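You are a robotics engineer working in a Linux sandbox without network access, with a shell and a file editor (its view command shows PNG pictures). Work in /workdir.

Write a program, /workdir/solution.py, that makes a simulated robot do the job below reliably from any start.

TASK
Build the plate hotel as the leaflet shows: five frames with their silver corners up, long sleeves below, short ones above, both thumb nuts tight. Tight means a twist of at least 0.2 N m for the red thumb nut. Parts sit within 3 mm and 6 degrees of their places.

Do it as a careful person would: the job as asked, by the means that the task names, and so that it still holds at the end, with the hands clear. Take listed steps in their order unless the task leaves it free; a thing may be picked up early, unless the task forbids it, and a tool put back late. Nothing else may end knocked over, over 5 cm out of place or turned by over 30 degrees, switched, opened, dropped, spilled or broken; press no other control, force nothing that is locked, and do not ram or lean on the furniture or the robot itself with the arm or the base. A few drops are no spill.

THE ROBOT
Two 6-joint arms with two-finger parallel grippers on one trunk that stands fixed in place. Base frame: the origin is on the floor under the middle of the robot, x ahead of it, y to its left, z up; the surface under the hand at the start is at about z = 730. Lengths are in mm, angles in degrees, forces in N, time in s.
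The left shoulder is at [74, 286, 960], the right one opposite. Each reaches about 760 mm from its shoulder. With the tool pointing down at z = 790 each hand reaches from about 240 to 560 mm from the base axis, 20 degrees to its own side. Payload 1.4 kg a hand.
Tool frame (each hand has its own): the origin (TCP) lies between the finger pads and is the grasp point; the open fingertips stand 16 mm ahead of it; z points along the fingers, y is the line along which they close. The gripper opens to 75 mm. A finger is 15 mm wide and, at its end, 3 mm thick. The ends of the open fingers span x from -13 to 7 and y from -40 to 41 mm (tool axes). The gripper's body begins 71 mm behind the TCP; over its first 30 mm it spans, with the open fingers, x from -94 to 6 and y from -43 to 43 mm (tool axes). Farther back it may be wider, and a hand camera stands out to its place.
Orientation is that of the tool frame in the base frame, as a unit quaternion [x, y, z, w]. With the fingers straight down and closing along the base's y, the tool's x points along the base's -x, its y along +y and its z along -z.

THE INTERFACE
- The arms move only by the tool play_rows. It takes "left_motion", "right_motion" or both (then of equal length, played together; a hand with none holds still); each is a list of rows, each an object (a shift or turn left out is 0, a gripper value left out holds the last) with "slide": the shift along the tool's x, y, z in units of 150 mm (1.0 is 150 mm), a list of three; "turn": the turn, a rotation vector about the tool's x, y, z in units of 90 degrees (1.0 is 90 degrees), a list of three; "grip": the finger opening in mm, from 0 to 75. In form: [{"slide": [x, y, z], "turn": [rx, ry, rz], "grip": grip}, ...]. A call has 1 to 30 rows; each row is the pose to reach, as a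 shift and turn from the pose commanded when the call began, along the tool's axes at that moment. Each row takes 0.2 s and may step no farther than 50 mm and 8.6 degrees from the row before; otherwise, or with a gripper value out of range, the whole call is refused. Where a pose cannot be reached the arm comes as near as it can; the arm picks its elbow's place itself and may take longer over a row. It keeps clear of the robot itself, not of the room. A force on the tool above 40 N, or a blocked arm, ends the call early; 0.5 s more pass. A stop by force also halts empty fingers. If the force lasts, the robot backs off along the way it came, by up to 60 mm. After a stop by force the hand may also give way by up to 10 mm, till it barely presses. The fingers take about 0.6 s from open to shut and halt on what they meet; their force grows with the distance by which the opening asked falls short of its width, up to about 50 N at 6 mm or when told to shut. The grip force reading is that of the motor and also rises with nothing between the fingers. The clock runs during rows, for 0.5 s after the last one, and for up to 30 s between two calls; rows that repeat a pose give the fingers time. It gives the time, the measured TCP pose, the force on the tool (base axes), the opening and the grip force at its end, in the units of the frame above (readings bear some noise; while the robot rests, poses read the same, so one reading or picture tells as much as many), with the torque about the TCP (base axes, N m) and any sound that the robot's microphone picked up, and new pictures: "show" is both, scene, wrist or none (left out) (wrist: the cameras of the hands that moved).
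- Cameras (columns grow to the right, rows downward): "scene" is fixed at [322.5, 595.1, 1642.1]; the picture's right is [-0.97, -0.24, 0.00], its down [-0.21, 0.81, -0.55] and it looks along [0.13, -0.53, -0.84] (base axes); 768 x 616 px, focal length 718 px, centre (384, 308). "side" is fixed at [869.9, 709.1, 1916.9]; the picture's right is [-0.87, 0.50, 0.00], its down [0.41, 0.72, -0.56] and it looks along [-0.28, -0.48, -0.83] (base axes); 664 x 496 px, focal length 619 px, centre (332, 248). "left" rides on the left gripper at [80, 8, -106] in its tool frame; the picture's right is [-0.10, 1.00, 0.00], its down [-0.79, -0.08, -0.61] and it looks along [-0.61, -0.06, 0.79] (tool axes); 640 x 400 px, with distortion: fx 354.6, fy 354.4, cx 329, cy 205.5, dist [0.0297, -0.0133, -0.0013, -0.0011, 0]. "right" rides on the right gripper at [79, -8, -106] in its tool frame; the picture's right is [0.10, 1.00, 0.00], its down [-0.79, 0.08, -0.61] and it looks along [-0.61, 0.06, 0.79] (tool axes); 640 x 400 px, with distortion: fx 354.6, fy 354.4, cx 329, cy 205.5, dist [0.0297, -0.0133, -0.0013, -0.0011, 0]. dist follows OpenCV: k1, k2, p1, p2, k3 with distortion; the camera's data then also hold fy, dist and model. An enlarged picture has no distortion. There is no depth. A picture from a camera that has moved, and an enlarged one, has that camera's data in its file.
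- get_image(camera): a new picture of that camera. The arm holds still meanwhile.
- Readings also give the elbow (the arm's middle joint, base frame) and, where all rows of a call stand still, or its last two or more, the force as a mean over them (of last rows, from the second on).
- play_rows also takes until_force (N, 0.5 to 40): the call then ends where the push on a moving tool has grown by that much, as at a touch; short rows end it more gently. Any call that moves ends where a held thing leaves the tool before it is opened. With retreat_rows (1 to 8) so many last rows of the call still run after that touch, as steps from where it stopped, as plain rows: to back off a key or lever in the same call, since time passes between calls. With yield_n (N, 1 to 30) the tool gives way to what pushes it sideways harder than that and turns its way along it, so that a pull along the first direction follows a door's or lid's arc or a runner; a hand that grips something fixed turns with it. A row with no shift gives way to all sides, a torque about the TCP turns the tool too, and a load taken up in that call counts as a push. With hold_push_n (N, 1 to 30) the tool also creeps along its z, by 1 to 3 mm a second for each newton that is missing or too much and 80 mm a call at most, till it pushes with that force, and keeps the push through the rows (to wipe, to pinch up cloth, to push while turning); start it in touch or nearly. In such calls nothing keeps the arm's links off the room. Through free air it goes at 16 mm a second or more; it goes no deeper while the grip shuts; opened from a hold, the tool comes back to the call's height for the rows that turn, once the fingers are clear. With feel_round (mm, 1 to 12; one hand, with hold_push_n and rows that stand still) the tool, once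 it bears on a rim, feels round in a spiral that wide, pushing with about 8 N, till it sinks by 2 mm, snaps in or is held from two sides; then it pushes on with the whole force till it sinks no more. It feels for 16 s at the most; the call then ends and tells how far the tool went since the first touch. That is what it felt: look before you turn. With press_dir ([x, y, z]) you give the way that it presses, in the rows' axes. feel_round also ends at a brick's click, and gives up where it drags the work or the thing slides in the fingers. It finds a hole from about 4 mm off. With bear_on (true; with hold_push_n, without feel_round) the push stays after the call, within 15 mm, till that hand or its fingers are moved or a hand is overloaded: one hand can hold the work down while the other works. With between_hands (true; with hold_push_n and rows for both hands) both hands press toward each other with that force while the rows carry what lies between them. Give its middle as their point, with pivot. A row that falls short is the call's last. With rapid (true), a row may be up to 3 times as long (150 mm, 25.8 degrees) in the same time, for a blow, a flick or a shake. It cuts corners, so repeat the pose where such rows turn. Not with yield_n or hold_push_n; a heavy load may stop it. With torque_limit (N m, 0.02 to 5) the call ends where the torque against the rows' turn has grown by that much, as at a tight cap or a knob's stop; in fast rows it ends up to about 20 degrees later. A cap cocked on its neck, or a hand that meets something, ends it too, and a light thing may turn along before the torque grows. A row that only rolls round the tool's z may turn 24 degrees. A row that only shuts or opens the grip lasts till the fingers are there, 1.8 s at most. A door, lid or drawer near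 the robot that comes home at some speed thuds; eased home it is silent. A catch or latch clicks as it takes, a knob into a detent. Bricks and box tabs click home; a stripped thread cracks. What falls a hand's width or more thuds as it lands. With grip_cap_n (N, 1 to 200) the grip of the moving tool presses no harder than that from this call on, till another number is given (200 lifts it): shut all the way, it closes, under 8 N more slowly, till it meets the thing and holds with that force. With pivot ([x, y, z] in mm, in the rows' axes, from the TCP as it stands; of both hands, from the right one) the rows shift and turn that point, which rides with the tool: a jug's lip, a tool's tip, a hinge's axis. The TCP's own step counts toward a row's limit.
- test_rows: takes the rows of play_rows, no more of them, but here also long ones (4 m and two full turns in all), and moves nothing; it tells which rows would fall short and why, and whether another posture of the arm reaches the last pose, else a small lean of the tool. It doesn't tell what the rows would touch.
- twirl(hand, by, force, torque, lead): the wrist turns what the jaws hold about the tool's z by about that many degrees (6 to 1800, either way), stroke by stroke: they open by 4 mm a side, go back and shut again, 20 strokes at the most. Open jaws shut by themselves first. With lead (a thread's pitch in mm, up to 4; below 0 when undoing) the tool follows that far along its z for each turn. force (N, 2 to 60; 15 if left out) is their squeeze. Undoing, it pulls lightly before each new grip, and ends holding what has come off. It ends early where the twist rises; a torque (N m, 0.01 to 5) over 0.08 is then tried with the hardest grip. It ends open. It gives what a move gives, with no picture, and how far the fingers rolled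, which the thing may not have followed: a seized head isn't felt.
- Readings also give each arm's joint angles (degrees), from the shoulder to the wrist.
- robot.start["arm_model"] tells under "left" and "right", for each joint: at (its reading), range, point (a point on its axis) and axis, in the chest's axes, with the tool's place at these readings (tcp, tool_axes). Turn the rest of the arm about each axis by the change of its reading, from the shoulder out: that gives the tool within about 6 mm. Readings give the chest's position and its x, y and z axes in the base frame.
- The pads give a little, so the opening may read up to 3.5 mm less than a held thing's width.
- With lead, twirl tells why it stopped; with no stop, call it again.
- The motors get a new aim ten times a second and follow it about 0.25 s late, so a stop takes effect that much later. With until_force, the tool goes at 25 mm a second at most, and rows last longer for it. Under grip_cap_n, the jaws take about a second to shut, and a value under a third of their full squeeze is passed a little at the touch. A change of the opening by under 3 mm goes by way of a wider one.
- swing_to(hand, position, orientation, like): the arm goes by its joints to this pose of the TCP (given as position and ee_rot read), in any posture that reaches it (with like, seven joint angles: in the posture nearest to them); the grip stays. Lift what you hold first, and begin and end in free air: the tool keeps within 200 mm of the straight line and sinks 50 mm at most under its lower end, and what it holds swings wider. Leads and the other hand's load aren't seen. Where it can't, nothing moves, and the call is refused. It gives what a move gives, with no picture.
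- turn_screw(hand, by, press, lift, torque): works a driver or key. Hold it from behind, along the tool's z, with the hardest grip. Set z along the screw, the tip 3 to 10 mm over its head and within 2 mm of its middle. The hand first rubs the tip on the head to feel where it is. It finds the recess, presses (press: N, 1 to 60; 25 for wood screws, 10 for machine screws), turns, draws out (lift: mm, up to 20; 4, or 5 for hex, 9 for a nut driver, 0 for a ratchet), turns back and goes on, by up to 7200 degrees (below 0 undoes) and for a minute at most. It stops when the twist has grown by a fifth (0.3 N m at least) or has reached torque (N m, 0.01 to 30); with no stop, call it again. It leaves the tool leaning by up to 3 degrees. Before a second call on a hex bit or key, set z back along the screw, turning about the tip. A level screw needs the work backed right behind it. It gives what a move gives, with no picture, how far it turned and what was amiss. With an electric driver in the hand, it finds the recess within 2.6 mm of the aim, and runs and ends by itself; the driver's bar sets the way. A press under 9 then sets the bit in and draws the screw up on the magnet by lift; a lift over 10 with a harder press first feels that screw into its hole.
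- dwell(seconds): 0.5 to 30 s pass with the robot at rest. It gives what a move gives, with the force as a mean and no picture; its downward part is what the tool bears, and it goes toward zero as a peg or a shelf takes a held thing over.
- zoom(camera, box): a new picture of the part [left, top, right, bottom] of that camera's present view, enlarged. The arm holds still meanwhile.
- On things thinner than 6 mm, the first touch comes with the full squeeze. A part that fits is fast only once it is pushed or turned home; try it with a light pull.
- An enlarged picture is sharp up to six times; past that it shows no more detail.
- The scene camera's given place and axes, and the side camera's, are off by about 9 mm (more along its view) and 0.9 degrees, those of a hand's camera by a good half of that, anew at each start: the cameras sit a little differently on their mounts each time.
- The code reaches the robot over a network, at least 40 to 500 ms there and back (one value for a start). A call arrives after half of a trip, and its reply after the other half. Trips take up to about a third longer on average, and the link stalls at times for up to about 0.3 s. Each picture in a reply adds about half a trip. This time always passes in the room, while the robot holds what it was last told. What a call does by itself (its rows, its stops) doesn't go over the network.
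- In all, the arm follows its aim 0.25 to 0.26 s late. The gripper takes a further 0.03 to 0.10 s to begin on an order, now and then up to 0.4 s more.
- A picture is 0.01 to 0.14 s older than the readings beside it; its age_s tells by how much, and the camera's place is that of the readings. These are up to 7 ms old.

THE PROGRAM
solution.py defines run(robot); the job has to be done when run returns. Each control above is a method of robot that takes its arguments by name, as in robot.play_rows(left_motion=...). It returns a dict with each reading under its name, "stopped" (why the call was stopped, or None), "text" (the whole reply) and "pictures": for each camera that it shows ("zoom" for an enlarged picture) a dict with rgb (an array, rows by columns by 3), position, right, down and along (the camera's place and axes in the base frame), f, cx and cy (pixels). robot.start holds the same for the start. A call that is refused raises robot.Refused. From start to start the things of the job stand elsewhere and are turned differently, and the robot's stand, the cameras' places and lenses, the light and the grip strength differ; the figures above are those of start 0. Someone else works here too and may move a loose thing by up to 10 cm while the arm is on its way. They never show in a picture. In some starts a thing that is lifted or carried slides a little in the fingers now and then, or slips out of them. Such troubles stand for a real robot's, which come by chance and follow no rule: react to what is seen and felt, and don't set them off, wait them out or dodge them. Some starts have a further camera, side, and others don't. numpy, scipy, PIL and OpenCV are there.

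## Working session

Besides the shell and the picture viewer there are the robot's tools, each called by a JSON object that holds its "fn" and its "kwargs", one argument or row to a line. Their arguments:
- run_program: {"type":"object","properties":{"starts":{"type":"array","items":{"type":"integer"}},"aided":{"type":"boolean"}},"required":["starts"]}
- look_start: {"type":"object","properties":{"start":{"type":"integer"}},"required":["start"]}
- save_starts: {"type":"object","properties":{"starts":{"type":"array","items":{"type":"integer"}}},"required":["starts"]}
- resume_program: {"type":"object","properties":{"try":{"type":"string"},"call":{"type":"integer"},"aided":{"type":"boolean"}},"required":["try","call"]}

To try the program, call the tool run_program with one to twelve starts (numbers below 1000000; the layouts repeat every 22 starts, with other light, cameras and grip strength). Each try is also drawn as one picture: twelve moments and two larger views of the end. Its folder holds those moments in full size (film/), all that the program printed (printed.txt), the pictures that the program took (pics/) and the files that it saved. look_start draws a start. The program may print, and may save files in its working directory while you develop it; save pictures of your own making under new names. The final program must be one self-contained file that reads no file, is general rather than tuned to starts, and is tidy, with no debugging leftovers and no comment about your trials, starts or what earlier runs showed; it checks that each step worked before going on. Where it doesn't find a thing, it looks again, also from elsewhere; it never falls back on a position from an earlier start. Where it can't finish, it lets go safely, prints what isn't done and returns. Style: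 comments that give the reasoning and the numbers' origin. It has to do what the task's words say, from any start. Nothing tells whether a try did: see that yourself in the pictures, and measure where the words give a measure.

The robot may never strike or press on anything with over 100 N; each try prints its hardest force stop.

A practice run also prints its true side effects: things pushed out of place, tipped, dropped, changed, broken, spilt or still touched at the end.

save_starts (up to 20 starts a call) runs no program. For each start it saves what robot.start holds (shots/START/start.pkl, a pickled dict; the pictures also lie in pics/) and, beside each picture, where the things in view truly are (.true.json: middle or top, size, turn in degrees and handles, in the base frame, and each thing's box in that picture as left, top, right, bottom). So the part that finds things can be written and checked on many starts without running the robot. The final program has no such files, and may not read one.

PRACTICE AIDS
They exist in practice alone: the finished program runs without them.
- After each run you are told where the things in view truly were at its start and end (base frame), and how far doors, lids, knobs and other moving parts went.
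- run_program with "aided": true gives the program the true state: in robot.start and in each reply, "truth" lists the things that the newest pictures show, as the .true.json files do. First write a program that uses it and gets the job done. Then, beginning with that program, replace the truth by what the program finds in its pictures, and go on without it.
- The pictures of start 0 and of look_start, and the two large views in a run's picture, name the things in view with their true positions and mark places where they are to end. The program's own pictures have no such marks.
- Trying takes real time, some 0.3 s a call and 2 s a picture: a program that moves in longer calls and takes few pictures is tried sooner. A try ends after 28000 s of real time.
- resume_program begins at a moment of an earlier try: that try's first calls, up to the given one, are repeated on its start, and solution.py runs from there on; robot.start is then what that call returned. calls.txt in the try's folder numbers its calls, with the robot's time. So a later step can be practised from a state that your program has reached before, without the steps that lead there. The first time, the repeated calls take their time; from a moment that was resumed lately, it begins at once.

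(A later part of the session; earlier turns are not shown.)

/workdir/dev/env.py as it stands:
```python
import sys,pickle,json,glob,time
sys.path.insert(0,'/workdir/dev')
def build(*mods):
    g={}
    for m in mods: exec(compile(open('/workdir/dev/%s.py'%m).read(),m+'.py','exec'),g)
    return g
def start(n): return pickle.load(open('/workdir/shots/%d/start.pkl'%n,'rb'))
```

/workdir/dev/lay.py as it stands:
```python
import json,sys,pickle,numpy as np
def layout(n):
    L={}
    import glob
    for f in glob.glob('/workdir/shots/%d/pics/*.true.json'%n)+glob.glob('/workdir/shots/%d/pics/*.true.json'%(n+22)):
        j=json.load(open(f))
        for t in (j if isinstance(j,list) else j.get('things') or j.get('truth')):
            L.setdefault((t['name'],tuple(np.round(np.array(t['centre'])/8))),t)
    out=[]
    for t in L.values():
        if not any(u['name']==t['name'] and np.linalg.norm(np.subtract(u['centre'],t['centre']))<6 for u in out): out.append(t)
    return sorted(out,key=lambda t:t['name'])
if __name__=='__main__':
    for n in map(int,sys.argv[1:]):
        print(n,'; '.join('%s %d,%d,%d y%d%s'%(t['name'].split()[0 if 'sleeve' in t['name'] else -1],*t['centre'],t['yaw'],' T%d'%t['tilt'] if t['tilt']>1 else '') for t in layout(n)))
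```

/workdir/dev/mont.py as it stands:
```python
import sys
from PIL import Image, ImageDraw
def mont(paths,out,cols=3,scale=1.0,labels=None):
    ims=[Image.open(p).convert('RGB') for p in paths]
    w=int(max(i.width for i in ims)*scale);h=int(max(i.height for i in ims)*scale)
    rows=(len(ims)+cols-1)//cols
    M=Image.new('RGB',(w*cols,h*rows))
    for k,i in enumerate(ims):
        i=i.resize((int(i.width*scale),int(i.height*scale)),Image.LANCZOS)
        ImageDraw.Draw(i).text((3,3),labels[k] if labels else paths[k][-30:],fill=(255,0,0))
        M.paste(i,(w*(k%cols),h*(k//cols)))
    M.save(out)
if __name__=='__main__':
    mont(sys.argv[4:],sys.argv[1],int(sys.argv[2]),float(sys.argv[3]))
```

```bash
cd /workdir; sed -n 290,560p dev/m3.py; cat dev/dry.py
```

```text
    It holds the pose found, the information H and pull g that the edges alone give about it,
    the share of the outline that is in sight, and how much of that met an edge (good)."""

    def __init__(self, view, shape, T, S, hidden, resting):
        trace = Trace(view, shape, T, hidden)
        self.good, self.share = 0., trace.share
        if len(trace.X) < 12:
            return
        jump, reach = rough_fit(view, shape, trace, S)
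        self.T, bloom, grain = T @ twist(jump), 0., view.grain(T)
        # The last unknown is by how many pixels blur and glare shift all edges outward.
        prior = np.diag([0.] * 6 + [1 / .3 ** 2])
        prior[:6, :6] = np.linalg.inv(S)
        for reach in np.geomspace(reach, 2.5 * grain + 1, 5):
            trace = Trace(view, shape, self.T, hidden)
            if len(trace.X) < 12:
                return
            shaded = ~trace.top & resting
            offset, strength = edge_offsets(view, shape, trace, reach, shaded)
            J, step = np.c_[trace.J, np.ones(len(offset))], np.zeros(7)
            trust = (strength > 4) * np.where(shaded, .15, 1) / grain ** 2
            away = np.r_[untwist(inv(T) @ self.T), bloom]
            for width in (.4, .25, .18):
                miss = offset - bloom - J @ step
                w = trust / (1 + (miss / (reach * width)) ** 2)
                H = J.T @ (w[:, None] * J)
                step = np.linalg.solve(H + prior, J.T @ (w * (offset - bloom)) - prior @ away)
            miss = offset - bloom - J @ step
            self.T, bloom = self.T @ twist(step[:6]), bloom + step[6]
        # Neighbouring edge points err alike, so four count as one.
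        self.H = (H[:6, :6] - np.outer(H[6, :6], H[6, :6]) / (H[6, 6] + prior[6, 6])) / 4
        self.g = J[:, :6].T @ (w * miss) / 4
        met = (strength > 4) & (abs(miss) < 1.6 * grain)
        self.met, self.trace = met, trace  # DEV
        if met.sum() >= 12:
            # Black before black shows no edge, and so speaks neither for nor against the fit.
            inner, outer = (sample(view.mix(shape.colour), trace.uv + k * (1.5 + 2 * grain) * trace.normal) for k in BOTH)
            mute = np.maximum(inner, outer) < .65 * np.median(inner[met]) + .35 * np.median(outer[met])
            self.good = met.sum() / (len(met) - .75 * (mute & ~met).sum() * (shape.colour == 'dark'))


class RodFit:
    """The like for a rod.  Steel may be lighter or darker than what lies behind it, so the rod is
    found as the straight line along which short pieces show two sharp edges, its width apart."""

    def __init__(self, view, shape, T, S, hidden, resting):
        trace = Trace(view, shape, T, hidden)
        self.good, self.share, self.T = 0., trace.share, T
        if len(trace.X) < 12:
            return
        side = np.sign(trace.normal @ trace.normal[0])
        J, z = trace.J * side[:, None], trace.X[:, 2]
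        reach = 3.5 * np.sqrt(np.einsum('ni,ij,nj->n', J, S, J).max()) + 2
        s = np.arange(-reach, reach, .25)
        level = sample(view.mix('steel'), trace.uv[:, None] + s[:, None] * (trace.normal * side[:, None])[:, None])
        slope, piece = np.gradient(level, .25, axis=1), (ROD_TOP - 3 - z) // 8
        pieces = [[(piece == k) & (side == u) for u in BOTH] for k in np.unique(piece)]
        pieces = [p for p in pieces if min(map(np.sum, p)) >= 4]
        if not pieces:
            return
        edges = np.sqrt([[norm(slope[m].mean(0)) for m in p] for p in pieces])
        rows = np.array([J[a | b].mean(0) for a, b in pieces])
        # The line may slant only as far as the rod's lean is in doubt.
        slant = 3 * np.sqrt((rows[-1] - rows[0]) @ S @ (rows[-1] - rows[0])) + .01
        t = np.array([z[a | b].mean() for a, b in pieces])
        t = (t - t.mean()) / max(np.ptp(t), 1)
        lines = s[:, None, None] + np.linspace(-slant, slant, 21)[:, None] * t
        met = np.array([[np.interp(lines[..., k], s, e, 0, 0) for e in pair] for k, pair in enumerate(edges)])
        score = np.minimum(met, 5).mean((0, 1)) + .2 * met.mean((0, 1)) - .4 * (s[:, None] / reach) ** 2
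        i, j = np.unravel_index(score.argmax(), score.shape)
        rival = score[abs(s - s[i]) > 3 * view.grain(T) + 1].max(initial=0)
        self.good = (met[..., i, j].min(1) > 1.5).mean() * (score[i, j] > 1.12 * rival)
        w = 1 / view.grain(T) ** 2 * min(1, 4 / len(rows))
        self.H, self.g = w * rows.T @ rows, w * rows.T @ lines[i, j]
        trace.uv = trace.uv + np.interp(-z, -np.array([z[a | b].mean() for a, b in pieces]), lines[i, j])[:, None] * trace.normal * side[:, None]; self.trace, self.met, self.rod = trace, np.ones(len(z), bool), (score[i, j], rival, lines[i, j])  # DEV


# ---------------------------------------------------------------- what is where

class Part:
    """A thing on the table.  Its pose is `rest` with the filter's twist, relative to its holder:
    a hand's side, the base that it is stacked on, or None for the room."""

    def __init__(self, kind):
        self.kind, self.shape, self.votes = kind, SHAPES.get(kind), 1
        self.rest, self.holder = np.eye(4), None


def adjoint(T):
    """Turns a twist in the frame T into one in the outer frame."""
    R = T[:3, :3]
    return np.block([[R, np.cross(T[:3, 3], R.T).T], [0 * R, R]])


# No fit is trusted beyond FLOOR.  STRAY is what the arm model misses at a joint, SAG how far a link bends per N m.
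FLOOR = np.array([.12] * 3 + [.06 * DEG] * 3)
STRAY = np.array([.08, .08, .1, .12, .12, .12]) * DEG
SAG = np.array([0, 0, .5]) * DEG


class Belief:
    """One Kalman filter over the errors of arms and cameras and the poses of all parts."""

    def __init__(self, arms):
        self.arms, self.parts, self.slots = arms, [], {}
        self.x, self.P = np.zeros(0), np.zeros((0, 0))
        self.mounts, self.faded = {}, {}
        # The cameras' errors are those that the robot's description names.
        for camera in ('scene', 'side'):
            self.renew(camera, [7, 7, 15] + [.7 * DEG] * 3)
        for side in SIGN:
            self.renew(side, [3.5, 3.5, 7] + [.5 * DEG] * 3)
            self.renew((side, 'zero'), [1.5 * DEG] * 6)
            self.renew((side, 'sag'), [.15 * DEG, .25 * DEG, .4 * DEG])
            self.renew((side, 'lash'), [.04 * DEG] * 6)
            self.renew((side, 'stray'), STRAY)

    def renew(self, key, sigma):
        """Start a block of the state afresh, at zero with these standard deviations."""
        if key not in self.slots:
            self.slots[key] = np.arange(len(sigma)) + len(self.x)
            self.x, self.P = np.pad(self.x, (0, len(sigma))), np.pad(self.P, (0, len(sigma)))
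        i = self.slots[key]
        self.x[i], self.P[i], self.P[:, i] = 0, 0, 0
        self.P[i, i] = np.square(sigma)

    def doubt(self, part, across, up=0., yaw=0., tilt=0.):
        """Covariance in the part's own axes of a pose that is unsure by so many mm and degrees."""
        R = np.kron(np.eye(2), self.where(part)[:3, :3])
        return R.T @ np.diag(np.square([across, across, up, tilt * DEG, tilt * DEG, yaw * DEG])) @ R

    def loosen(self, part, *doubt):
        self.P[np.ix_(self.slots[part], self.slots[part])] += self.doubt(part, *doubt)

    def put(self, part, T, doubt, holder=None):
        part.rest, part.holder = inv(self.where(holder)) @ T, holder
        self.renew(part, np.zeros(6))
        self.loosen(part, *doubt)
        if part not in self.parts:
            self.parts.append(part)

    def forget(self, part):
        self.parts = [p for p in self.parts if p is not part]

    def loose(self, *kinds):
        return [p for p in self.parts if p.holder is None and p.kind in kinds]

    def fade(self, side):
        """Let what the arm model misses fade as the posture changes."""
        q, i = self.arms[side].q, self.slots[side, 'stray']
        keep = np.exp(-norm(q - self.faded.get(side, q)) / (30 * DEG))
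        self.faded[side] = q
        self.x[i] *= keep
        self.P[i] *= keep
        self.P[:, i] *= keep
        self.P[i, i] += (1 - keep ** 2) * STRAY ** 2

    def slack(self, side, q):
        """True joint angles less the read ones."""
        zero, sag, lash, stray = (self.x[self.slots[side, k]] for k in ('zero', 'sag', 'lash', 'stray'))
        arm = self.arms[side]
        return zero + stray + (lash - LASH) * arm.way + np.r_[0, SAG + sag, 0, 0] * arm.torques(q)

    def joints(self, side):
        return self.arms[side].q + self.slack(side, self.arms[side].q)

    def where(self, thing):
        """True pose of a part, of a hand (given by its side) or of the camera that took a view."""
        if thing is None:
            return np.eye(4)
        if thing in SIGN:
            return fk(thing, self.joints(thing))
        if isinstance(thing, View):
            given = self.where(thing.camera) @ self.mounts[thing.camera] if thing.camera in SIGN else thing.given
            return given @ twist(self.x[self.slots[thing.camera]])
        own = twist(self.x[self.slots[thing]]) if thing in self.slots else np.eye(4)
        return self.where(thing.holder) @ thing.rest @ own

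    def sway(self, thing):
        """How that pose moves with the state, as twists in the room."""
        J = np.zeros((6, len(self.x)))
        if thing in SIGN:
            arm = self.arms[thing]
            places, axes = chain(thing, self.joints(thing))[1:]
            screws = np.c_[np.cross(places, axes), axes].T
            J[:, self.slots[thing, 'zero']] = J[:, self.slots[thing, 'stray']] = screws
            J[:, self.slots[thing, 'lash']] = screws * arm.way
            J[:, self.slots[thing, 'sag']] = (screws * arm.torques(arm.q))[:, 1:4]
        elif isinstance(thing, View):
            J = self.sway(thing.camera if thing.camera in SIGN else None)
            J[:, self.slots[thing.camera]] = adjoint(self.where(thing))
        elif thing is not None:
            J = self.sway(thing.holder)
            if thing in self.slots:
                J[:, self.slots[thing]] = adjoint(self.where(thing))
        return J

    def relation(self, view, part):
        """A part's pose in a view's camera, and how it moves with the state."""
        T = self.where(part)
        return inv(self.where(view)) @ T, adjoint(inv(T)) @ (self.sway(part) - self.sway(view))

    def depths(self, view, parts):
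        """Depth picture of these parts and of the robot."""
        hulls = [apply(T, h) for p in parts for T in [self.where(p)] for h in p.shape.hulls]
        hulls.append(corners(*TRUNK.ravel()))
        for side, arm in self.arms.items():
            T, joints, axes = chain(side, self.joints(side))
            hulls += [apply(T, h) for h in hand_hulls(side, arm.opening)[:8 if side == view.camera else None]]
            if side != view.camera:
                joints[5] -= 70 * axes[4]
                hulls += [np.concatenate([p + corners(*[-36, 36] * 3) for p in joints[i:i + 2]]) for i in range(1, 5)]
        back = inv(self.where(view))
        return view.depths([apply(back, h) for h in hulls])

    def cover(self, view, but):
        """Gives a test of which points in the camera's frame are hidden by the robot or by other parts."""
        depth, eye = self.depths(view, []), self.where(view)
        others = [(inv(self.where(p)) @ eye, p.shape.boxes + [[-.7, .7], [-.7, .7], [0, 0]]) for p in self.parts if p is not but]

        def hidden(Y):
            out = depth[tuple(view.px(Y).round().astype(int).T[::-1])] < Y[:, 2]
            for T, boxes in others:
                out |= crossing(T[:3, 3], apply(T, Y), boxes).min(1) < 1 - 2 / Y[:, 2]
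            return out
        return hidden

    def measure(self, view, part, shape, hidden, least, search=None):
        """Fit a shape at a part's pose; a good fit updates the state.  Gives the fit.

        `search` is the pose's covariance to search with, where that isn't the filter's."""
        for side in {view.camera, part.holder} & set(SIGN):
            self.fade(side)
        T, J = self.relation(view, part)
        floor = (FLOOR * (6 if part.kind == 'plate' else 1)) ** 2
        S = (J @ self.P @ J.T if search is None else search) + np.diag(floor)
        fit = (RodFit if isinstance(shape, Rod) else Fit)(view, shape, T, S, hidden, part.holder not in SIGN)
        fit.taken = fit.good >= least
        FITS.append((part, fit))  # DEV
        if fit.taken:
            damp = np.linalg.inv(np.eye(6) + fit.H * floor)
            H, g, prior = damp @ fit.H, damp @ fit.g, self.x
            for _ in range(2):
                T, J = self.relation(view, part)
                gain = self.P @ J.T @ np.linalg.inv(np.eye(6) + H @ J @ self.P @ J.T)
                self.x = prior + gain @ (g - H @ (untwist(inv(fit.T) @ T) - J @ (self.x - prior)))
            self.P = self.P - gain @ (H @ J @ self.P)
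            self.P = (self.P + self.P.T) / 2
        return fit

    def see(self, view, part, least=.6, search=None):
        return self.measure(view, part, part.shape, self.cover(view, part), least, search)

    def see_rod(self, view, base, end, foot):
        """Measure the rod at one end of the base, as far as it stands bare above `foot`."""
        return self.measure(view, base, Rod(end * SPAN, foot), self.cover(view, base), .5)

    def see_fingers(self, view):
        """The fingers' shape is known, so their outline tells where the camera sits on the hand."""
        fingers = Part('fingers')
        fingers.holder = view.camera
        return self.measure(view, fingers, Fingers(self.arms[view.camera].opening), lambda Y: Y[:, 2] < 0, .6)
"""offline dry run: perfect arms, perfect belief"""
from env import *
import io,contextlib
g=build('m1','m2','m3','m5','m6','m4','m7','dbg');globals().update(g)
from lay import layout
g['show']=lambda *a:None
PLATE=[(409,30),(410,30),(410,30),(360,-70),(460,-20),(409,30),(360,30),(409,30),(410,30),(310,30),(409,-20),(360,-20),(409,30),(410,-70),(409,30),(409,30),(410,30),(360,-20),(360,30),(409,-70),(409,-20),(310,30)]
class F: taken=True
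class Dry(Job):
    def __init__(s,n,seed=0):
        st=start(n);s.robot=None
        class R: start=st
        super().__init__(R);w=s.world;s.rows=0;s.ev=[];s.worst=99
        w.see=w.see_rod=lambda *a,**k:F;w.see_fingers=lambda v:F;w.survey=lambda v:list(w.parts);w.slack=lambda side,q:0*q
        w.put(Part('plate'),flat(*PLATE[n%22],np.pi/2),(0,));rng=np.random.default_rng(seed)
        L=layout(n%22);mv=rng.integers(len(L)) if seed else -1
        for i,t in enumerate(L):
            k=KIND[t['name']];c=np.array(t['centre'],float)
            R_=about(2,t['yaw']*DEG)
            if t['tilt']>45: R_=about(2,LY[n%22]*DEG)@about(1,np.pi/2)
            p=Part(k);w.put(p,pose(c-R_[:,2]*HALFH[k],R_),(0,))
            if i==mv: moved=p
        if seed:
            for _ in range(200):
                a=rng.uniform(0,7);T=shifted(w.where(moved),rng.uniform(50,100)*np.array([np.cos(a),np.sin(a),0]));T[2,3]-=w.floor(w.middle(moved))-TABLE if moved.kind!='base' else 0
                if w.on_table(apply(T,moved.shape.skin),15).all() and all(gap(spread(moved.shape.skin,T[None]),TOWER if o.kind=='base' else o.shape,w.where(o))[0]>12 and (moved.kind!='base' or gap(spread(o.shape.skin,w.where(o)[None]),TOWER,T)[0]>12) for o in w.parts if o is not moved) and min(bearing(x,T[:3,3])[0] for x in SIGN)<max(690,min(bearing(x,w.where(moved)[:3,3])[0] for x in SIGN)):
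                    w.put(moved,T,(0,));s.ev.append('[%s>%d,%d]'%(moved.kind,*T[:2,3]));break
    def recover(s): raise SystemExit
    def take_charge(s,side): s.arms[side].astray=False
    def look(s,c): return s.views[c]
    def zoom(s,c,*a): return s.views[c]
    def follow(s,paths,grip=None,free=True,**o):
        for side,p in paths.items():
            p=np.array(p);s.rows+=len(p)+4
            if (p<LOW).any() or (p>HIGH).any(): say('LIMIT',side,(p.min(0)/DEG,p.max(0)/DEG));s.ev.append('LIMIT')
            s.arms[side].q=s.arms[side].command=p[-1]
            if grip is not None: s.arms[side].opening=grip
        NOW[0]=s.rows*.2
    def grip(s,sides,opening,**o):
        for side in sides: s.arms[side].opening=opening or s.width
    def nudge(s,side,step): s.arms[side].q=s.arms[side].q+step
    def take(s,h): s.width=h.grasp.width;s.ev.append('%s%s%d'%(h.side[0].upper(),h.part.kind[0],round(np.arccos(-(h.stance@h.grasp.coming)[2,2])/DEG)));super().take(h)
    def set_down(s,*a): s.ev[-1]='('+s.ev[-1]+')';super().set_down(*a)
    def drag(s,way,h): T=way[-1];s.width=8;s.ev.append('BASE%d,%d,%d@%d,%d'%(*T[:2,3],yaw_of(T)/DEG,h[0].pad[2],h[1].pad[2]));super().drag(way,h)
LY={0:0,1:0,6:0,12:0}
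def lying_yaws():
    for n in LY:
        s=start(n+22 if n==12 else n);arms={k:Arm(k,s) for k in SIGN};B=World(arms);V={k:View(k,p) for k,p in s['pictures'].items()}
        for k in SIGN: B.mounts[k]=inv(arms[k].read_pose)@V[k].given;B.see_fingers(V[k])
        for k in ('scene','side','left','right'):
            if k in V: B.survey(V[k])
        print(n,[(p.kind,np.arctan2(*B.where(p)[1::-1,2])/DEG) for p in B.parts if abs(B.where(p)[2,2])<.7])
if __name__=='__main__':
    if sys.argv[1]=='y': lying_yaws();sys.exit()
    for a in sys.argv[1:]:
        n,seed=(list(map(int,a.split(':')))+[0])[:2];g['OUT'][0]=open('/tmp/dry_%s.txt'%a,'w');t0=time.time();j=Dry(n,seed);buf=io.StringIO()
        try:
            with contextlib.redirect_stdout(buf): j.build()
        except SystemExit: pass
        print(a,'OK' if len(j.tight)==2 else 'FAIL '+buf.getvalue().strip(),'%ds cpu%d'%(j.rows*.2,time.time()-t0),' '.join(j.ev),flush=True)
```

```bash
cd /workdir/runs; ls; cat 019_start2/printed.txt | tail -20; grep -n "TEXT\|MISHAP\|held up" 019_start2/say.txt 019_start9/say.txt 019_start19/say.txt | cut -c1-330; tail -30 019_start2/say.txt | cut -c1-250
```

```text
003_start1
004_start4
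005_start4
006_start4
007_start26
007_start4
008_start20
008_start26
008_start4
009_start11
009_start2
009_start21
009_start3
009_start7
009_start9
010_start9
011_start9
012_start9
013_start9
014_start9
015_start2
015_start9
016_start0
016_start9
017_start0
018_start19
018_start2
018_start9
019_start19
019_start2
019_start9
At 724 s: the right arm is held up.
At 740 s: the right arm is held up.
At 756 s: the right arm is held up.
At 1338 s: a move was stopped: stopped in row 5 (right hand): the held thing left the tool; the commanded pose is now the measured one.
stack 15 tight {'left'} t 1343.0
Traceback (most recent call last):
  File "solution.py", line 1876, in run
    job.build()
    ~~~~~~~~~^^
  File "solution.py", line 1863, in build
    self.step()
    ~~~~~~~~~^^
  File "solution.py", line 1810, in step
    kind = ORDER[len(world.stack())]
           ~~~~~^^^^^^^^^^^^^^^^^^^^
IndexError: list index out of range
019_start2/say.txt:105: 211.4   TEXT  [[1.0, 0.0, 0.0], [0.0, 1.0, 0.0], [0.0, 0.0, 1.0]] | heard: thud
019_start2/say.txt:426: 723.6 held up [ 0.68  4.05  0.55  3.75 -2.13  0.  ]
019_start2/say.txt:427: 723.6 MISHAP the right arm is held up
019_start2/say.txt:432: 740.5 held up [ 0.79  4.07 -0.05  3.64 -1.79 -0.14]
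019_start2/say.txt:433: 740.5 MISHAP the right arm is held up
019_start2/say.txt:438: 756.3 held up [ 0.91  3.68  0.27  4.59 -1.75 -0.07]
019_start2/say.txt:439: 756.3 MISHAP the right arm is held up
019_start2/say.txt:566:1337.6 MISHAP a move was stopped: stopped in row 5 (right hand): the held thing left the tool; the commanded pose is now the measured one
019_start9/say.txt:27:  75.3 MISHAP a move was stopped: stopped in row 6 (right hand): the held thing left the tool; the commanded pose is now the measured one
019_start9/say.txt:59: 127.6   TEXT  [[1.0, 0.0, 0.0], [0.0, 1.0, 0.0], [0.0, 0.0, 1.0]] | heard: thud
019_start9/say.txt:284: 526.5 MISHAP the fingers missed the short sleeve
019_start9/say.txt:289: 539.8 MISHAP the short sleeve is not where it was
019_start9/say.txt:527:1133.2 MISHAP a move was stopped: stopped in row 22 (right hand): the held thing left the tool; the commanded pose is now the measured one
019_start9/say.txt:537:1161.8   TEXT , 0.0], [-0.0001, 1.0, 0.0001], [0.0, -0.0001, 1.0]] | heard: thud | stopped in row 12 (left hand): the held thing left the tool; the commanded pose is now the measured one
019_start9/say.txt:538:1161.8 MISHAP a move was stopped: stopped in row 12 (left hand): the held thing left the tool; the commanded pose is now the measured one
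019_start19/say.txt:22:  67.8   TEXT he arm can: row 8 (row 8: the arm would meet the other arm; short by 3.0 mm and 0.0 degrees) | right_position: [668.6, -42.1, 816.0] | right_ee_rot: [-0.151, 0.832, 0.104, 0.524] | right_ft_force: [-4.5, -2
019_start19/say.txt:70: 154.8   TEXT  [[1.0, 0.0, 0.0], [0.0, 1.0, 0.0], [0.0, 0.0, 1.0]] | heard: thud
019_start19/say.txt:153: 308.2   TEXT 01], [-0.0002, 1.0, 0.0002], [0.0001, -0.0002, 1.0]] | heard: thud | stopped in row 9 (right hand): the held thing left the tool; the commanded pose is now the measured one
019_start19/say.txt:154: 308.2 MISHAP a move was stopped: stopped in row 9 (right hand): the held thing left the tool; the commanded pose is now the measured one
019_start19/say.txt:162: 331.5 MISHAP a move was stopped: stopped in row 5 (right hand): the held thing left the tool; the commanded pose is now the measured one
019_start19/say.txt:262: 518.3 MISHAP the fingers missed the frame
019_start19/say.txt:404: 691.7 MISHAP the frame does not go on its rod
019_start19/say.txt:668:1072.9 MISHAP the frame does not go on its rod
1141.4    trim [-0.56 -0.4   0.25] [-0.26  0.21  0.2 ]
1142.9   shut 25.9 56.7
1146.4     pic 204 right  nu0.97/0.63 |base [-5.01  5.81  0.14  0.59] |nut [-3.89  3.09  0.91  0.5 ]
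1155.5     pic 205 right  nu0.85/0.61 |base [-5.01  5.81  0.14  0.59] |nut [-4.8   4.44  0.67  0.75]
1155.5     pic 206 right rod rod1.00/1.00 |base [-4.8   5.37  0.14  0.66] |nut [-5.08  4.9   0.65  0.76]
1155.5     pic 207 left obs nu1.00/0.43 |base [-4.79  5.38  0.14  0.66] |nut [-5.42  4.69  0.9   0.78]
1155.5     pic 208 left zoom nu0.84/0.46 rod1.00/1.00 |base [-5.59  4.9   0.14  0.35] |nut [-4.89  5.14  0.96  0.44]
1155.5    trim [-0.05 -1.09  2.09] [ 0.08 -0.43 -0.02]
1157.8    trim [-0.67 -0.18  1.43] [ 0.36 -0.19 -0.48]
1158.8    trim [-0.09  0.23  1.22] [ 0.25 -0.21 -0.46]
1158.8   sure True left 0.55 moved 1.59
1160.2    sink short 3.02 [ 0.07  1.64  0.21 -0.21 -0.11 -0.12]
1161.5    sink short 2.71 [ 0.02  1.87  0.35 -0.35 -0.11 -0.16]
1161.5   sunk 4.3 [ 0.02  1.87  0.35 -0.35 -0.11 -0.16]
1181.6   turned 180.04 26.4 16.9 [ 0.1   0.63 -1.56  1.45  0.07  1.17] [ 3.26 -0.96 -2.48 -0.18  0.07  0.61] [-0.14, 0.1, 0.05]
1193.8   turned 300.04 26.9 16.2 [ 0.08 -0.15 -0.41  0.61  0.15  0.98] [ 2.71 -0.97 -4.42 -0.47  0.32  0.52] [-0.15, 0.16, 0.05]
1206.3   turned 420.04 26.4 16.6 [ 0.07  0.1  -0.52  0.74 -0.13  1.07] [ 3.5  -1.13 -2.22 -0.37 -0.02  0.52] [-0.13, 0.15, 0.09]
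1218.7   turned 540.04 26.4 16.8 [ 0.17 -0.37 -0.36  0.5   0.57  1.1 ] [ 2.13 -1.27 -6.69 -0.64  0.8   0.64] [-0.13, 0.16, 0.04]
1230.7   turned 660.04 26.6 16.5 [ 0.13  0.15 -0.66  0.88 -0.05  0.9 ] [ 3.86 -1.   -2.51 -0.19  0.02  0.34] [-0.12, 0.14, 0.08]
1242.7   turned 780.04 26.4 17.9 [ 0.08 -0.19  0.05  0.29  0.22  1.01] [ 2.56 -0.92 -2.76 -0.36  0.35  0.55] [-0.17, 0.19, 0.04]
1255.0   turned 900.04 26.4 17.8 [ 0.07 -0.05 -0.27  0.66 -0.26  0.84] [ 4.04 -0.84 -2.24 -0.26 -0.15  0.29] [-0.17, 0.13, 0.05]
1267.4   turned 1020.04 26.6 16.6 [ 0.26 -0.46  0.06  0.32  0.55  0.6 ] [ 3.1  -0.88 -5.52 -0.2   0.73  0.15] [0.01, 0.13, 0.07]
1279.6   turned 1140.04 26.4 16.6 [ 0.04 -0.07 -0.12  0.49 -0.14  1.04] [ 3.34 -0.9  -1.93 -0.37 -0.02  0.52] [-0.14, 0.19, 0.09]
1292.1   turned 1260.04 26.4 17.4 [ 0.06  0.12 -0.68  0.93 -0.22  0.98] [ 3.8  -0.88 -2.7  -0.3  -0.12  0.42] [-0.13, 0.13, 0.07]
1304.3   turned 1380.04 26.6 16.7 [ 0.09 -0.04 -0.36  0.66 -0.14  0.84] [ 3.73 -1.03 -2.81 -0.3  -0.01  0.31] [-0.17, 0.15, 0.11]
1316.6   turned 1500.04 26.4 17.3 [ 0.   -0.79  0.95 -0.21 -0.38  0.81] [ 3.68 -0.92 -3.16 -0.64 -0.1   0.31] [-0.12, 0.13, 0.05]
1328.9   turned 1620.04 26.4 16.4 [ 0.16 -0.55  0.66 -0.05  0.16  0.95] [ 3.41 -1.05 -3.05 -0.43  0.33  0.41] [-0.08, 0.16, 0.08]
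1337.6 MISHAP a move was stopped: stopped in row 5 (right hand): the held thing left the tool; the commanded pose is now the measured one
1343.0     pic 209 scene  
1343.0 END cpu 79.41
```

```bash
cd /workdir/runs; cat ../dev/cm.py; cat ../dev/b5.py; tail -12 019_start2/calls.txt | cut -c1-400
```

```text
"""strain (deg) of joints that made long moves, over time: shows a drift of the command estimate"""
from env import *
globals().update(build('m1','m2'))
np.set_printoptions(precision=1,suppress=True,linewidth=220)
for f in sorted(glob.glob('/workdir/runs/%s/log.pkl'%sys.argv[1])):
    L=pickle.load(open(f,'rb'));print(f)
    for s in SIGN:
        a=Arm(s,start(0));D=[]
        for p,e in zip(L,L[1:]):
            r=e[s];a.load=r['load'];dq=r['q']-p[s]['q']
            st=(r['cmd']-r['q']-a.lead(r['q'])-r['way']*a.friction(r['q']))/DEG
            D.append(np.r_[e['t'],np.where((abs(dq)>3*DEG)&(dq*r['way']>0),st,np.nan)])
        D=np.array(D);w=int(sys.argv[2]) if sys.argv[2:] else 150
        import warnings;warnings.simplefilter('ignore')
        print(' ',s[0],' '.join(str(np.nanmedian(D[(D[:,0]>t)&(D[:,0]<t+w),1:],0)).replace('  ',' ') for t in range(0,int(D[-1,0]),w)))
from env import *
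globals().update(build('m1','m2'))
np.set_printoptions(precision=2,suppress=True,linewidth=220)
L=pickle.load(open(sys.argv[1]+'/log.pkl','rb'));s=sys.argv[2]
for e in L:
    if float(sys.argv[3])<e['t']<float(sys.argv[4]):
        r=e[s];print('%.1f %2.0f'%(e['t'],r['open']),'q',r['q']/DEG,'cmd-q',(r['cmd']-r['q'])/DEG,'lead',r['lead']/DEG,r['way'].astype(int),r['F'],e['stopped'] or '')
718 1318.1 s play_rows
719 1322.5 s play_rows
720 1324.4 s play_rows
721 1328.9 s play_rows
722 1329.9 s play_rows
723 1334.4 s play_rows
724 1336.0 s play_rows
725 1337.6 s play_rows
726 1338.7 s play_rows
727 1339.5 s swing_to
728 1343.0 s play_rows
729 1343.2 s get_image
```

```bash
cd /workdir/dev; export OMP_NUM_THREADS=1; python3 b5.py ../runs/019_start2 right 1315 1345 | cut -c1-260; grep -n "turned" ../runs/019_start2/say.txt | head -18 | cut -c1-200; python3 b5.py ../runs/019_start19 right 300 340 | cut -c1-260;  python3 b5.py ../runs/019_start19 left 300 340 | cut -c1-260 | head -8
```

```text
1316.6 26 q [ 36.04  55.61 -57.63  75.23  34.5   62.07] cmd-q [0.27 0.79 0.11 0.49 0.28 1.38] lead [-0. -0. -0. -0. -0. -0.] [ 1  1 -1  1  1  1] [-3.2, -3.9, -0.3] 
1318.1 42 q [ 36.01  55.43 -57.42  75.18  34.62  62.27] cmd-q [ 0.3   0.98 -0.1   0.54  0.16  1.18] lead [-0. -0. -0. -0. -0. -0.] [ 1  1 -1  1  1  1] [1.2, 0.2, 0.5] 
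1322.5 42 q [ 20.58  55.12 -56.75  74.57 -36.48 -61.87] cmd-q [-0.41  1.06 -0.49  0.98 -0.68 -0.94] lead [-0. -0. -0. -0. -0. -0.] [-1  1 -1  1 -1 -1] [-4.8, -1.1, -1.6] 
1324.4 26 q [ 20.58  55.89 -58.08  75.65 -36.49 -62.3 ] cmd-q [-0.41  0.29  0.83 -0.1  -0.66 -0.51] lead [-0. -0. -0. -0. -0. -0.] [-1  1 -1  1 -1 -1] [-6.6, -1.2, -0.4] 
1328.9 26 q [ 35.88  55.31 -57.11  74.92  33.96  61.93] cmd-q [ 0.43  1.03 -0.18  0.65  0.82  1.52] lead [-0. -0. -0. -0. -0. -0.] [ 1  1 -1  1  1  1] [-2.3, -3.5, 0.8] 
1329.9 42 q [ 36.    56.   -58.44  75.96  34.13  63.15] cmd-q [ 0.31  0.34  1.14 -0.39  0.65  0.3 ] lead [-0. -0. -0. -0. -0. -0.] [ 1  1 -1  1  1  1] [-2.3, -2.9, -0.7] 
1334.4 42 q [ 20.57  54.61 -55.52  73.62 -36.5  -61.54] cmd-q [-0.4   1.51 -1.5   1.77 -0.66 -1.27] lead [-0. -0. -0. -0. -0. -0.] [-1  1 -1  1 -1 -1] [-5.3, -2.1, -2.1] 
1336.0 32 q [ 20.51  55.35 -56.66  74.74 -36.76 -62.23] cmd-q [-0.34  0.77 -0.35  0.66 -0.39 -0.58] lead [-0. -0. -0. -0. -0. -0.] [-1  1 -1  1 -1 -1] [3.3, 1.1, 3.3] 
1337.6 27 q [ 21.18  42.67 -33.58  55.64 -30.58 -46.37] cmd-q [0. 0. 0. 0. 0. 0.] lead [-0. -0. -0. -0. -0. -0.] [ 1  1 -1  1  1  1] [-3.1, -1.0, -0.1] stopped in row 5 (right hand): the held thing left the tool; the commanded pose is now the measured one
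1338.7 52 q [ 20.91  43.13 -34.35  56.69 -32.51 -49.41] cmd-q [ 0.27 -0.47  0.76 -1.06  1.93  3.04] lead [-0. -0. -0. -0. -0. -0.] [ 1  1 -1  1  1  1] [-2.9, -0.6, -0.5] 
1343.0 52 q [-3.19 -0.79  8.18 75.56 -1.57 -1.83] cmd-q [-0.38 -1.04  0.77  0.48  0.64  0.66] lead [-0. -0. -0. -0. -0. -0.] [-1 -1  1  1  1  1] [2.5, -0.1, 1.2] 
517: 905.8   turned 225.0 26.4 17.2 [ 0.   -0.91  1.52 -0.82 -0.37  0.86] [ 3.1  -0.33 -1.2  -0.85 -0.19  0.46] [0.06, 0.2, 0.07]
518: 919.2   turned 375.0 26.6 16.4 [ 0.07 -1.2   1.76 -0.91 -0.21  0.96] [ 3.2  -0.18 -2.68 -1.04 -0.02  0.48] [0.09, 0.19, 0.06]
519: 932.6   turned 525.0 26.4 16.8 [ 0.07 -0.76  0.96 -0.34 -0.36  0.95] [ 3.7  -0.38 -2.46 -0.85 -0.19  0.46] [0.1, 0.19, 0.06]
520: 946.4   turned 675.0 26.4 16.2 [ 0.1  -0.57  0.5   0.03 -0.26  1.01] [ 3.66 -0.36 -3.07 -0.78 -0.11  0.48] [0.07, 0.06, 0.09]
521: 960.0   turned 825.0 26.4 16.6 [ 0.03 -0.79  1.31 -0.63 -0.27  0.91] [ 3.06 -0.22 -1.25 -0.78 -0.11  0.48] [0.08, 0.11, 0.05]
522: 973.5   turned 975.0 26.4 16.6 [ 0.03 -0.66  0.97 -0.41 -0.27  0.92] [ 3.08 -0.43 -1.72 -0.78 -0.11  0.48] [0.09, 0.21, 0.07]
523: 986.9   turned 1125.0 26.4 16.4 [ 0.1  -0.94  1.28 -0.58 -0.11  1.02] [ 3.19 -0.37 -2.8  -0.96  0.07  0.51] [0.1, 0.21, 0.09]
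524:1000.5   turned 1275.0 26.6 16.5 [ 0.13 -0.85  1.28 -0.57 -0.02  1.08] [ 3.15 -0.35 -2.21 -0.89  0.15  0.53] [0.09, 0.16, 0.06]
525:1014.0   turned 1425.0 26.4 15.9 [-0.01 -0.46  0.71 -0.21 -0.33  1.1 ] [ 2.92 -0.42 -1.17 -0.75 -0.18  0.66] [0.1, 0.23, 0.08]
526:1027.5   turned 1575.0 26.2 16.6 [-0.03 -0.42  0.69 -0.21 -0.18  1.25] [ 2.27 -0.49 -1.17 -0.81 -0.03  0.81] [0.1, 0.23, 0.07]
527:1041.2   turned 1725.0 26.4 16.3 [ 0.04 -1.14  1.83 -1.1  -0.06  0.9 ] [ 2.48 -0.49 -2.   -1.04  0.14  0.48] [0.04, 0.22, 0.07]
528:1055.1   turned 1875.0 26.4 16.6 [-0.02 -0.77  1.29 -0.74 -0.37  0.84] [ 2.93 -0.58 -1.06 -0.85 -0.19  0.46] [0.08, 0.2, 0.07]
529:1068.7   turned 2025.0 26.4 17.4 [ 0.06 -0.82  1.28 -0.65 -0.03  0.99] [ 2.57 -0.43 -2.   -0.89  0.14  0.53] [0.08, 0.16, 0.08]
530:1082.5   turned 2175.0 26.2 16.5 [ 0.02 -0.67  1.14 -0.59 -0.18  1.16] [ 2.67 -0.71 -1.19 -0.94 -0.01  0.69] [0.1, 0.2, 0.17]
531:1096.0   turned 2325.0 26.4 17.0 [ 0.33 -1.44  2.58 -1.29 -0.7   1.48] [ 6.97 -0.21 -0.18 -1.22 -0.52  0.59] [0.05, 0.07, 0.29]
532:1109.6   turned 2475.0 26.4 16.3 [ 0.01 -0.35  0.62 -0.02 -0.64  1.47] [ 4.15 -0.38 -0.25 -0.82 -0.52  0.9 ] [0.07, 0.11, 0.27]
533:1123.0   turned 2625.0 26.4 17.5 [ 0.23 -1.1   1.88 -0.88 -0.95  1.33] [ 6.91 -0.5  -0.25 -1.11 -0.78  0.54] [0.07, 0.05, 0.26]
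553:1181.6   turned 180.04 26.4 16.9 [ 0.1   0.63 -1.56  1.45  0.07  1.17] [ 3.26 -0.96 -2.48 -0.18  0.07  0.61] [-0.14, 0.1, 0.05]
301.0 46 q [-15.23  51.     3.02  -1.   -16.96 -22.48] cmd-q [-0.12  0.06  0.11 -0.8   0.34  0.5 ] lead [-0. -0. -0. -0. -0. -0.] [-1  1 -1 -1  1  1] [1.7, -0.6, -0.1] 
302.8 46 q [-15.28  48.56   2.94   1.02 -16.59 -22.6 ] cmd-q [-0.06 -2.09 -1.42 -0.01 -0.03  0.62] lead [-0.   -0.85 -0.5  -1.2  -1.13  0.67] [-1 -1 -1  1  1  1] [0.8, 0.0, -3.3] 
304.6 46 q [-15.32  43.42   1.42   7.79 -17.4  -22.13] cmd-q [-0.29 -1.84 -1.9   0.46 -1.64  0.93] lead [-0.   -0.85 -0.53 -1.19 -1.17  0.69] [-1 -1 -1  1 -1  1] [-0.6, 0.9, -3.5] 
308.2  0 q [ 1.71 20.06 -7.78 33.27 -5.85 -5.71] cmd-q [0. 0. 0. 0. 0. 0.] lead [-0.   -0.84 -0.68 -1.91 -0.89  0.75] [ 1  1 -1 -1  1  1] [0.9, -2.0, 1.1] stopped in row 9 (right hand): the held thing left the tool; the commanded pose is now the measured one
309.4  0 q [ 0.57 20.13 -7.69 33.03 -6.94 -7.51] cmd-q [ 1.14 -0.07 -0.09  0.24  1.09  1.81] lead [-0.   -0.84 -0.68 -1.88 -0.91  0.75] [ 1  1 -1 -1  1  1] [1.1, -0.3, 1.4] 
310.6 25 q [ 0.61 20.11 -7.63 32.97 -7.05 -7.81] cmd-q [ 1.1  -0.05 -0.15  0.3   1.2   2.11] lead [-0. -0. -0. -0. -0. -0.] [ 1  1 -1 -1  1  1] [1.5, -0.5, 0.4] 
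314.5 25 q [-1.46 -1.44  9.18 75.01  1.35 -0.74] cmd-q [-0.38 -1.05  0.82  0.49  0.56  0.69] lead [-0. -0. -0. -0. -0. -0.] [-1 -1  1  1  1  1] [2.3, 0.4, 1.9] 
320.1 65 q [-11.02  39.67   9.9    3.11 -13.7  -17.95] cmd-q [-0.39  1.46  0.25 -0.79 -0.65 -0.37] lead [-0. -0. -0. -0. -0. -0.] [-1  1  1 -1 -1 -1] [-0.4, 0.3, 1.2] 
322.9 65 q [-11.03  45.91  11.42  -4.09 -13.95 -18.06] cmd-q [-0.37  1.57  0.17 -1.37 -0.64 -0.26] lead [-0. -0. -0. -0. -0. -0.] [-1  1  1 -1 -1 -1] [-1.7, 1.8, 1.5] 
324.7 65 q [-11.06  47.4   10.89  -5.79 -14.11 -17.84] cmd-q [-0.37  1.43 -0.77 -1.08 -0.49  0.56] lead [-0. -0. -0. -0. -0. -0.] [-1  1 -1 -1 -1  1] [-3.5, 0.6, 1.7] 
325.7 65 q [-11.03  47.31  11.08  -6.21 -13.9  -17.73] cmd-q [-0.04  0.1  -0.18 -0.74  0.79 -0.12] lead [-0. -0. -0. -0. -0. -0.] [-1  1 -1 -1  1  1] [-1.1, 0.3, -0.3] 
327.4 46 q [-10.93  47.32  10.99  -6.07 -13.64 -17.85] cmd-q [-0.13  0.09 -0.1  -0.88  0.54  0.  ] lead [-0. -0. -0. -0. -0. -0.] [-1  1 -1 -1  1  1] [0.4, 0.0, -0.3] 
329.2 46 q [-10.99  45.32  10.07  -3.78 -12.89 -17.97] cmd-q [-0.07 -2.59 -0.54 -0.28 -0.21  0.12] lead [-0.   -0.83 -0.5  -1.36 -1.07  0.67] [-1 -1 -1  1  1  1] [1.4, 0.5, -4.1] 
331.5  0 q [-10.99  38.98   8.34   1.48 -14.91 -16.84] cmd-q [0. 0. 0. 0. 0. 0.] lead [-0.   -0.85 -0.56 -1.49 -1.1   0.72] [-1 -1 -1  1 -1  1] [0.0, 0.0, 0.0] stopped in row 5 (right hand): the held thing left the tool; the commanded pose is now the measured 
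333.1 25 q [-10.95  38.97   8.36   1.46 -14.89 -16.81] cmd-q [-0.04  0.01 -0.02  0.02 -0.02 -0.03] lead [-0. -0. -0. -0. -0. -0.] [-1 -1 -1  1 -1  1] [0.6, 0.4, -0.5] 
337.6 25 q [-1.71 -1.82  9.47 74.98  1.45 -0.66] cmd-q [ 0.4  -0.69  0.51  0.55  0.48  0.6 ] lead [-0. -0. -0. -0. -0. -0.] [ 1 -1  1  1  1  1] [3.2, -0.1, 2.3] 
301.0 32 q [ 1.67 -2.48  9.23 74.77 -1.98  4.23] cmd-q [-0.38 -0.17  0.33  0.05 -0.38 -0.03] lead [-0. -0. -0. -0. -0. -0.] [ 1 -1  1  1 -1  1] [1.2, 0.2, 1.3] 
302.8 32 q [ 1.63 -2.53  9.27 74.77 -1.98  4.19] cmd-q [-0.34 -0.12  0.29  0.04 -0.37  0.01] lead [-0. -0. -0. -0. -0. -0.] [ 1 -1  1  1 -1  1] [1.5, -0.1, 1.2] 
304.6 32 q [ 1.65 -2.55  9.29 74.77 -1.98  4.21] cmd-q [-0.36 -0.1   0.27  0.04 -0.38 -0.01] lead [-0. -0. -0. -0. -0. -0.] [ 1 -1  1  1 -1  1] [2.1, -0.6, 1.1] 
308.2 32 q [ 1.66 -2.57  9.36 74.73 -1.87  4.21] cmd-q [-0.37 -0.08  0.21  0.08 -0.49 -0.01] lead [-0. -0. -0. -0. -0. -0.] [ 1 -1  1  1 -1  1] [-0.2, -0.9, -0.9] stopped in row 9 (right hand): the held thing left the tool; the commanded pose is now the measur
309.4 57 q [ 1.64 -2.55  9.34 74.73 -1.87  4.19] cmd-q [-0.35 -0.1   0.23  0.08 -0.49  0.01] lead [-0. -0. -0. -0. -0. -0.] [ 1 -1  1  1 -1  1] [0.2, -0.3, 0.2] 
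310.6 57 q [ 1.64 -2.55  9.36 74.71 -1.87  4.19] cmd-q [-0.35 -0.1   0.2   0.1  -0.49  0.01] lead [-0. -0. -0. -0. -0. -0.] [ 1 -1  1  1 -1  1] [-0.1, 0.5, 0.3] 
314.5 57 q [ 1.64 -2.58  9.38 74.71 -1.87  4.19] cmd-q [-0.35 -0.07  0.18  0.1  -0.49  0.01] lead [-0. -0. -0. -0. -0. -0.] [ 1 -1  1  1 -1  1] [0.8, -0.7, 0.2] 
320.1 57 q [ 1.64 -2.58  9.38 74.71 -1.87  4.19] cmd-q [-0.35 -0.07  0.18  0.1  -0.49  0.01] lead [-0. -0. -0. -0. -0. -0.] [ 1 -1  1  1 -1  1] [0.0, 1.1, -0.3] 
```

```bash
cd /workdir/runs; for r in 019_start2 019_start9 019_start19; do echo == $r $(grep -c "sure True" $r/say.txt) $(grep -c "sure False" $r/say.txt); grep -B12 "sure False" $r/say.txt | grep "pic\|sure" | sed 's/|base.*//' | cut -c1-100 | grep -B4 "sure False" | grep -v "^--" | head -24; done; tail -8 019_start9/say.txt | cut -c1-200; cat 019_start9/printed.txt | tail -5
```

```text
== 019_start2 27 2
 831.8     pic 186 left  fr0.97/0.72 
 831.8     pic 187 left rod rod!0.00/1.00 
 831.8     pic 188 right obs fr0.87/0.84 
 831.8     pic 189 right zoom fr0.88/0.89 rod!0.00/0.65 rod1.00/1.00 
 837.3   sure False left 1.8 moved 9.0
 837.3     pic 190 left  fr0.96/0.72 
 837.3     pic 191 left rod rod!0.00/1.00 
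 837.3     pic 192 right obs fr0.91/0.87 
 837.3     pic 193 right zoom fr0.87/0.89 rod1.00/1.00 
 842.3   sure False left 1.25 moved 1.52
== 019_start9 25 3
 266.0     pic 55 left  fr0.95/0.74 
 266.0     pic 56 left rod rod1.00/0.92 
 266.0     pic 57 right obs fr0.93/0.92 
 266.0     pic 58 right zoom fr0.93/0.93 rod!0.40/0.68 rod1.00/0.59 
 272.9   sure False left 3.12 moved 7.3
 854.8     pic 179 left  fr0.96/0.72 
 854.8     pic 180 left rod rod1.00/0.85 
 854.8     pic 181 right obs fr0.90/0.89 
 854.8     pic 182 right zoom fr0.94/0.90 rod!0.00/0.33 rod1.00/0.68 
 861.7   sure False left 2.0 moved 5.48
 861.7     pic 183 left  fr0.98/0.73 
 861.7     pic 184 left rod rod1.00/1.00 
 861.7     pic 185 right obs fr0.94/0.89 
 861.7     pic 186 right zoom fr0.97/0.91 rod1.00/0.90 
 866.7   sure False left 1.12 moved 1.04
== 019_start19 43 2
 971.2     pic 217 left  fr0.96/0.69 
 971.2     pic 218 left rod rod1.00/0.90 
 971.2     pic 219 right obs fr0.84/0.87 
 971.2     pic 220 right zoom fr0.85/0.88 rod!0.43/0.96 rod1.00/0.81 
 979.3   sure False left 3.62 moved 9.45
1023.3     pic 237 left  fr0.95/0.69 
1023.3     pic 238 left rod rod1.00/1.00 
1023.3     pic 239 right obs fr0.88/0.88 
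1023.3     pic 240 right zoom fr0.88/0.89 rod!0.40/0.78 rod1.00/0.80 
1031.8   sure False left 2.89 moved 3.43
1149.0    trim [ 8.84 -0.43  2.85] [-0.02 -0.84  0.47]
1151.2    trim [10.84  0.41  1.69] [-0.25 -0.1   0.51]
1152.7    trim [ 8.6  -0.45  1.89] [ 0.1  -0.19  0.5 ]
1154.3   shut 26.0 57.0
1158.0     pic 197 left  nu0.88/0.65 |base [ 7.22 -9.01  0.16 -1.64] |nut [ 2.96 -8.53  2.81 -0.34]
1161.8   TEXT , 0.0], [-0.0001, 1.0, 0.0001], [0.0, -0.0001, 1.0]] | heard: thud | stopped in row 12 (left hand): the held thing left the tool; the commanded pose is now the measured one
1161.8 MISHAP a move was stopped: stopped in row 12 (left hand): the held thing left the tool; the commanded pose is now the measured one
1161.8 END cpu 69.38
At 526 s: the fingers missed the short sleeve.
At 540 s: the short sleeve is not where it was.
At 1133 s: a move was stopped: stopped in row 22 (right hand): the held thing left the tool; the commanded pose is now the measured one.
At 1162 s: a move was stopped: stopped in row 12 (left hand): the held thing left the tool; the commanded pose is now the measured one.
stack 14 tight set() t 1161.8
```

```bash
cd /workdir; rm -f /tmp/m.png; python3 dev/mont.py /tmp/m.png 2 0.6 runs/019_start2/d191_*.jpg runs/019_start2/d193_*.jpg runs/019_start9/d182_*.jpg runs/019_start19/d220_*.jpg; sed -n 278,296p runs/019_start9/say.txt | cut -c1-200; sed -n 520,538p runs/019_start9/say.txt | cut -c1-200
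```

```text
 508.5 take short left [236.7 100.1 730.2] cost 5.79 tilt 38.0 width 18.0
 517.3     pic 113 left  fi0.68/1.00 |base [  7.2  -10.2    0.16  -1.37]
 521.8    trim [ 4.51 -0.86  2.32] [ 0.24 -0.29  0.65]
 523.2    trim [ 5.02 -2.2   1.87] [ 0.11 -0.31  0.39]
 524.9    trim [ 4.   -3.45  2.34] [-0.45  0.01 -0.49]
 526.5   shut 23.2 56.9
 526.5 MISHAP the fingers missed the short sleeve
 533.4     pic 114 scene  
 533.4 station 0 [461.09  -2.88] 88.59 2.81 best 2.81 stay 2.81 []
 533.4 take short left [236.14  99.3  730.59] cost 5.8 tilt 38.0 width 18.0
 539.8     pic 115 left  fi0.66/1.00 sh!0.21/1.00 |base [ 7.15 -8.87  0.17 -1.4 ]
 539.8 MISHAP the short sleeve is not where it was
 546.2     pic 116 scene  
 546.2 station 0 [461.06  -2.78] 88.61 2.79 best 2.79 stay 2.79 []
 546.2 take short left [223.45 108.34 740.29] cost 17.26 tilt 20.0 width 18.0
 551.0     pic 117 left  fi0.99/1.00 |base [ 7.12 -8.8   0.16 -1.39]
 555.6    trim [ 8.05 -3.73  2.35] [-0.77 -1.17  0.41]
 557.4    trim [ 6.84 -4.27  0.35] [-0.9  -1.43  0.07]
 558.9    trim [ 6.85 -4.15  0.54] [-1.05 -1.16  0.58]
1035.8   turned 1275.13 26.5 16.3 [-0.19 -0.1   0.06  0.58  0.1   0.84] [-0.36  1.9  -1.81 -0.05  0.24  0.7 ] [-0.07, 0.15, 0.05]
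1050.1   turned 1425.13 26.5 16.7 [-0.19 -0.35  0.55  0.08  0.12  0.91] [-0.45  1.61 -1.5  -0.34  0.29  0.75] [-0.13, 0.17, 0.11]
1064.1   turned 1575.13 26.9 17.2 [-0.2  -0.04 -0.09  0.72  0.01  0.86] [-0.18  1.91 -1.86 -0.01  0.15  0.72] [-0.09, 0.17, 0.06]
1077.9   turned 1725.13 26.5 17.6 [-0.22  0.17 -0.47  0.99  0.03  1.15] [-0.4   1.43 -2.03 -0.09  0.15  0.96] [-0.14, 0.16, 0.09]
1091.8   turned 1875.13 26.5 16.8 [-0.19 -0.44  0.67 -0.01  0.1   0.72] [-0.37  1.8  -1.64 -0.29  0.26  0.61] [-0.07, 0.19, 0.04]
1105.8   turned 2025.13 26.7 16.1 [-0.21 -0.3   0.57  0.12  0.17  0.92] [-0.74  1.92 -1.12 -0.24  0.33  0.79] [-0.09, 0.23, 0.09]
1119.8   turned 2175.13 26.5 17.1 [-0.14 -0.    0.13  0.5   0.34  1.35] [-0.73  1.47 -1.14 -0.26  0.47  1.06] [-0.1, 0.17, 0.14]
1133.2 MISHAP a move was stopped: stopped in row 22 (right hand): the held thing left the tool; the commanded pose is now the measured one
1139.0     pic 195 scene  
1139.0 station 0 [461.09  -2.97] 88.36 3.27 best 3.27 stay 3.27 []
1139.0 take nut left [ 312.66 -207.45  729.94] cost 2.25 tilt 38.0 width 27.2
1144.8     pic 196 left  fi1.00/1.00 |base [ 7.22 -9.01  0.16 -1.64]
1149.0    trim [ 8.84 -0.43  2.85] [-0.02 -0.84  0.47]
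1151.2    trim [10.84  0.41  1.69] [-0.25 -0.1   0.51]
1152.7    trim [ 8.6  -0.45  1.89] [ 0.1  -0.19  0.5 ]
1154.3   shut 26.0 57.0
1158.0     pic 197 left  nu0.88/0.65 |base [ 7.22 -9.01  0.16 -1.64] |nut [ 2.96 -8.53  2.81 -0.34]
1161.8   TEXT , 0.0], [-0.0001, 1.0, 0.0001], [0.0, -0.0001, 1.0]] | heard: thud | stopped in row 12 (left hand): the held thing left the tool; the commanded pose is now the measured one
1161.8 MISHAP a move was stopped: stopped in row 12 (left hand): the held thing left the tool; the commanded pose is now the measured one
```

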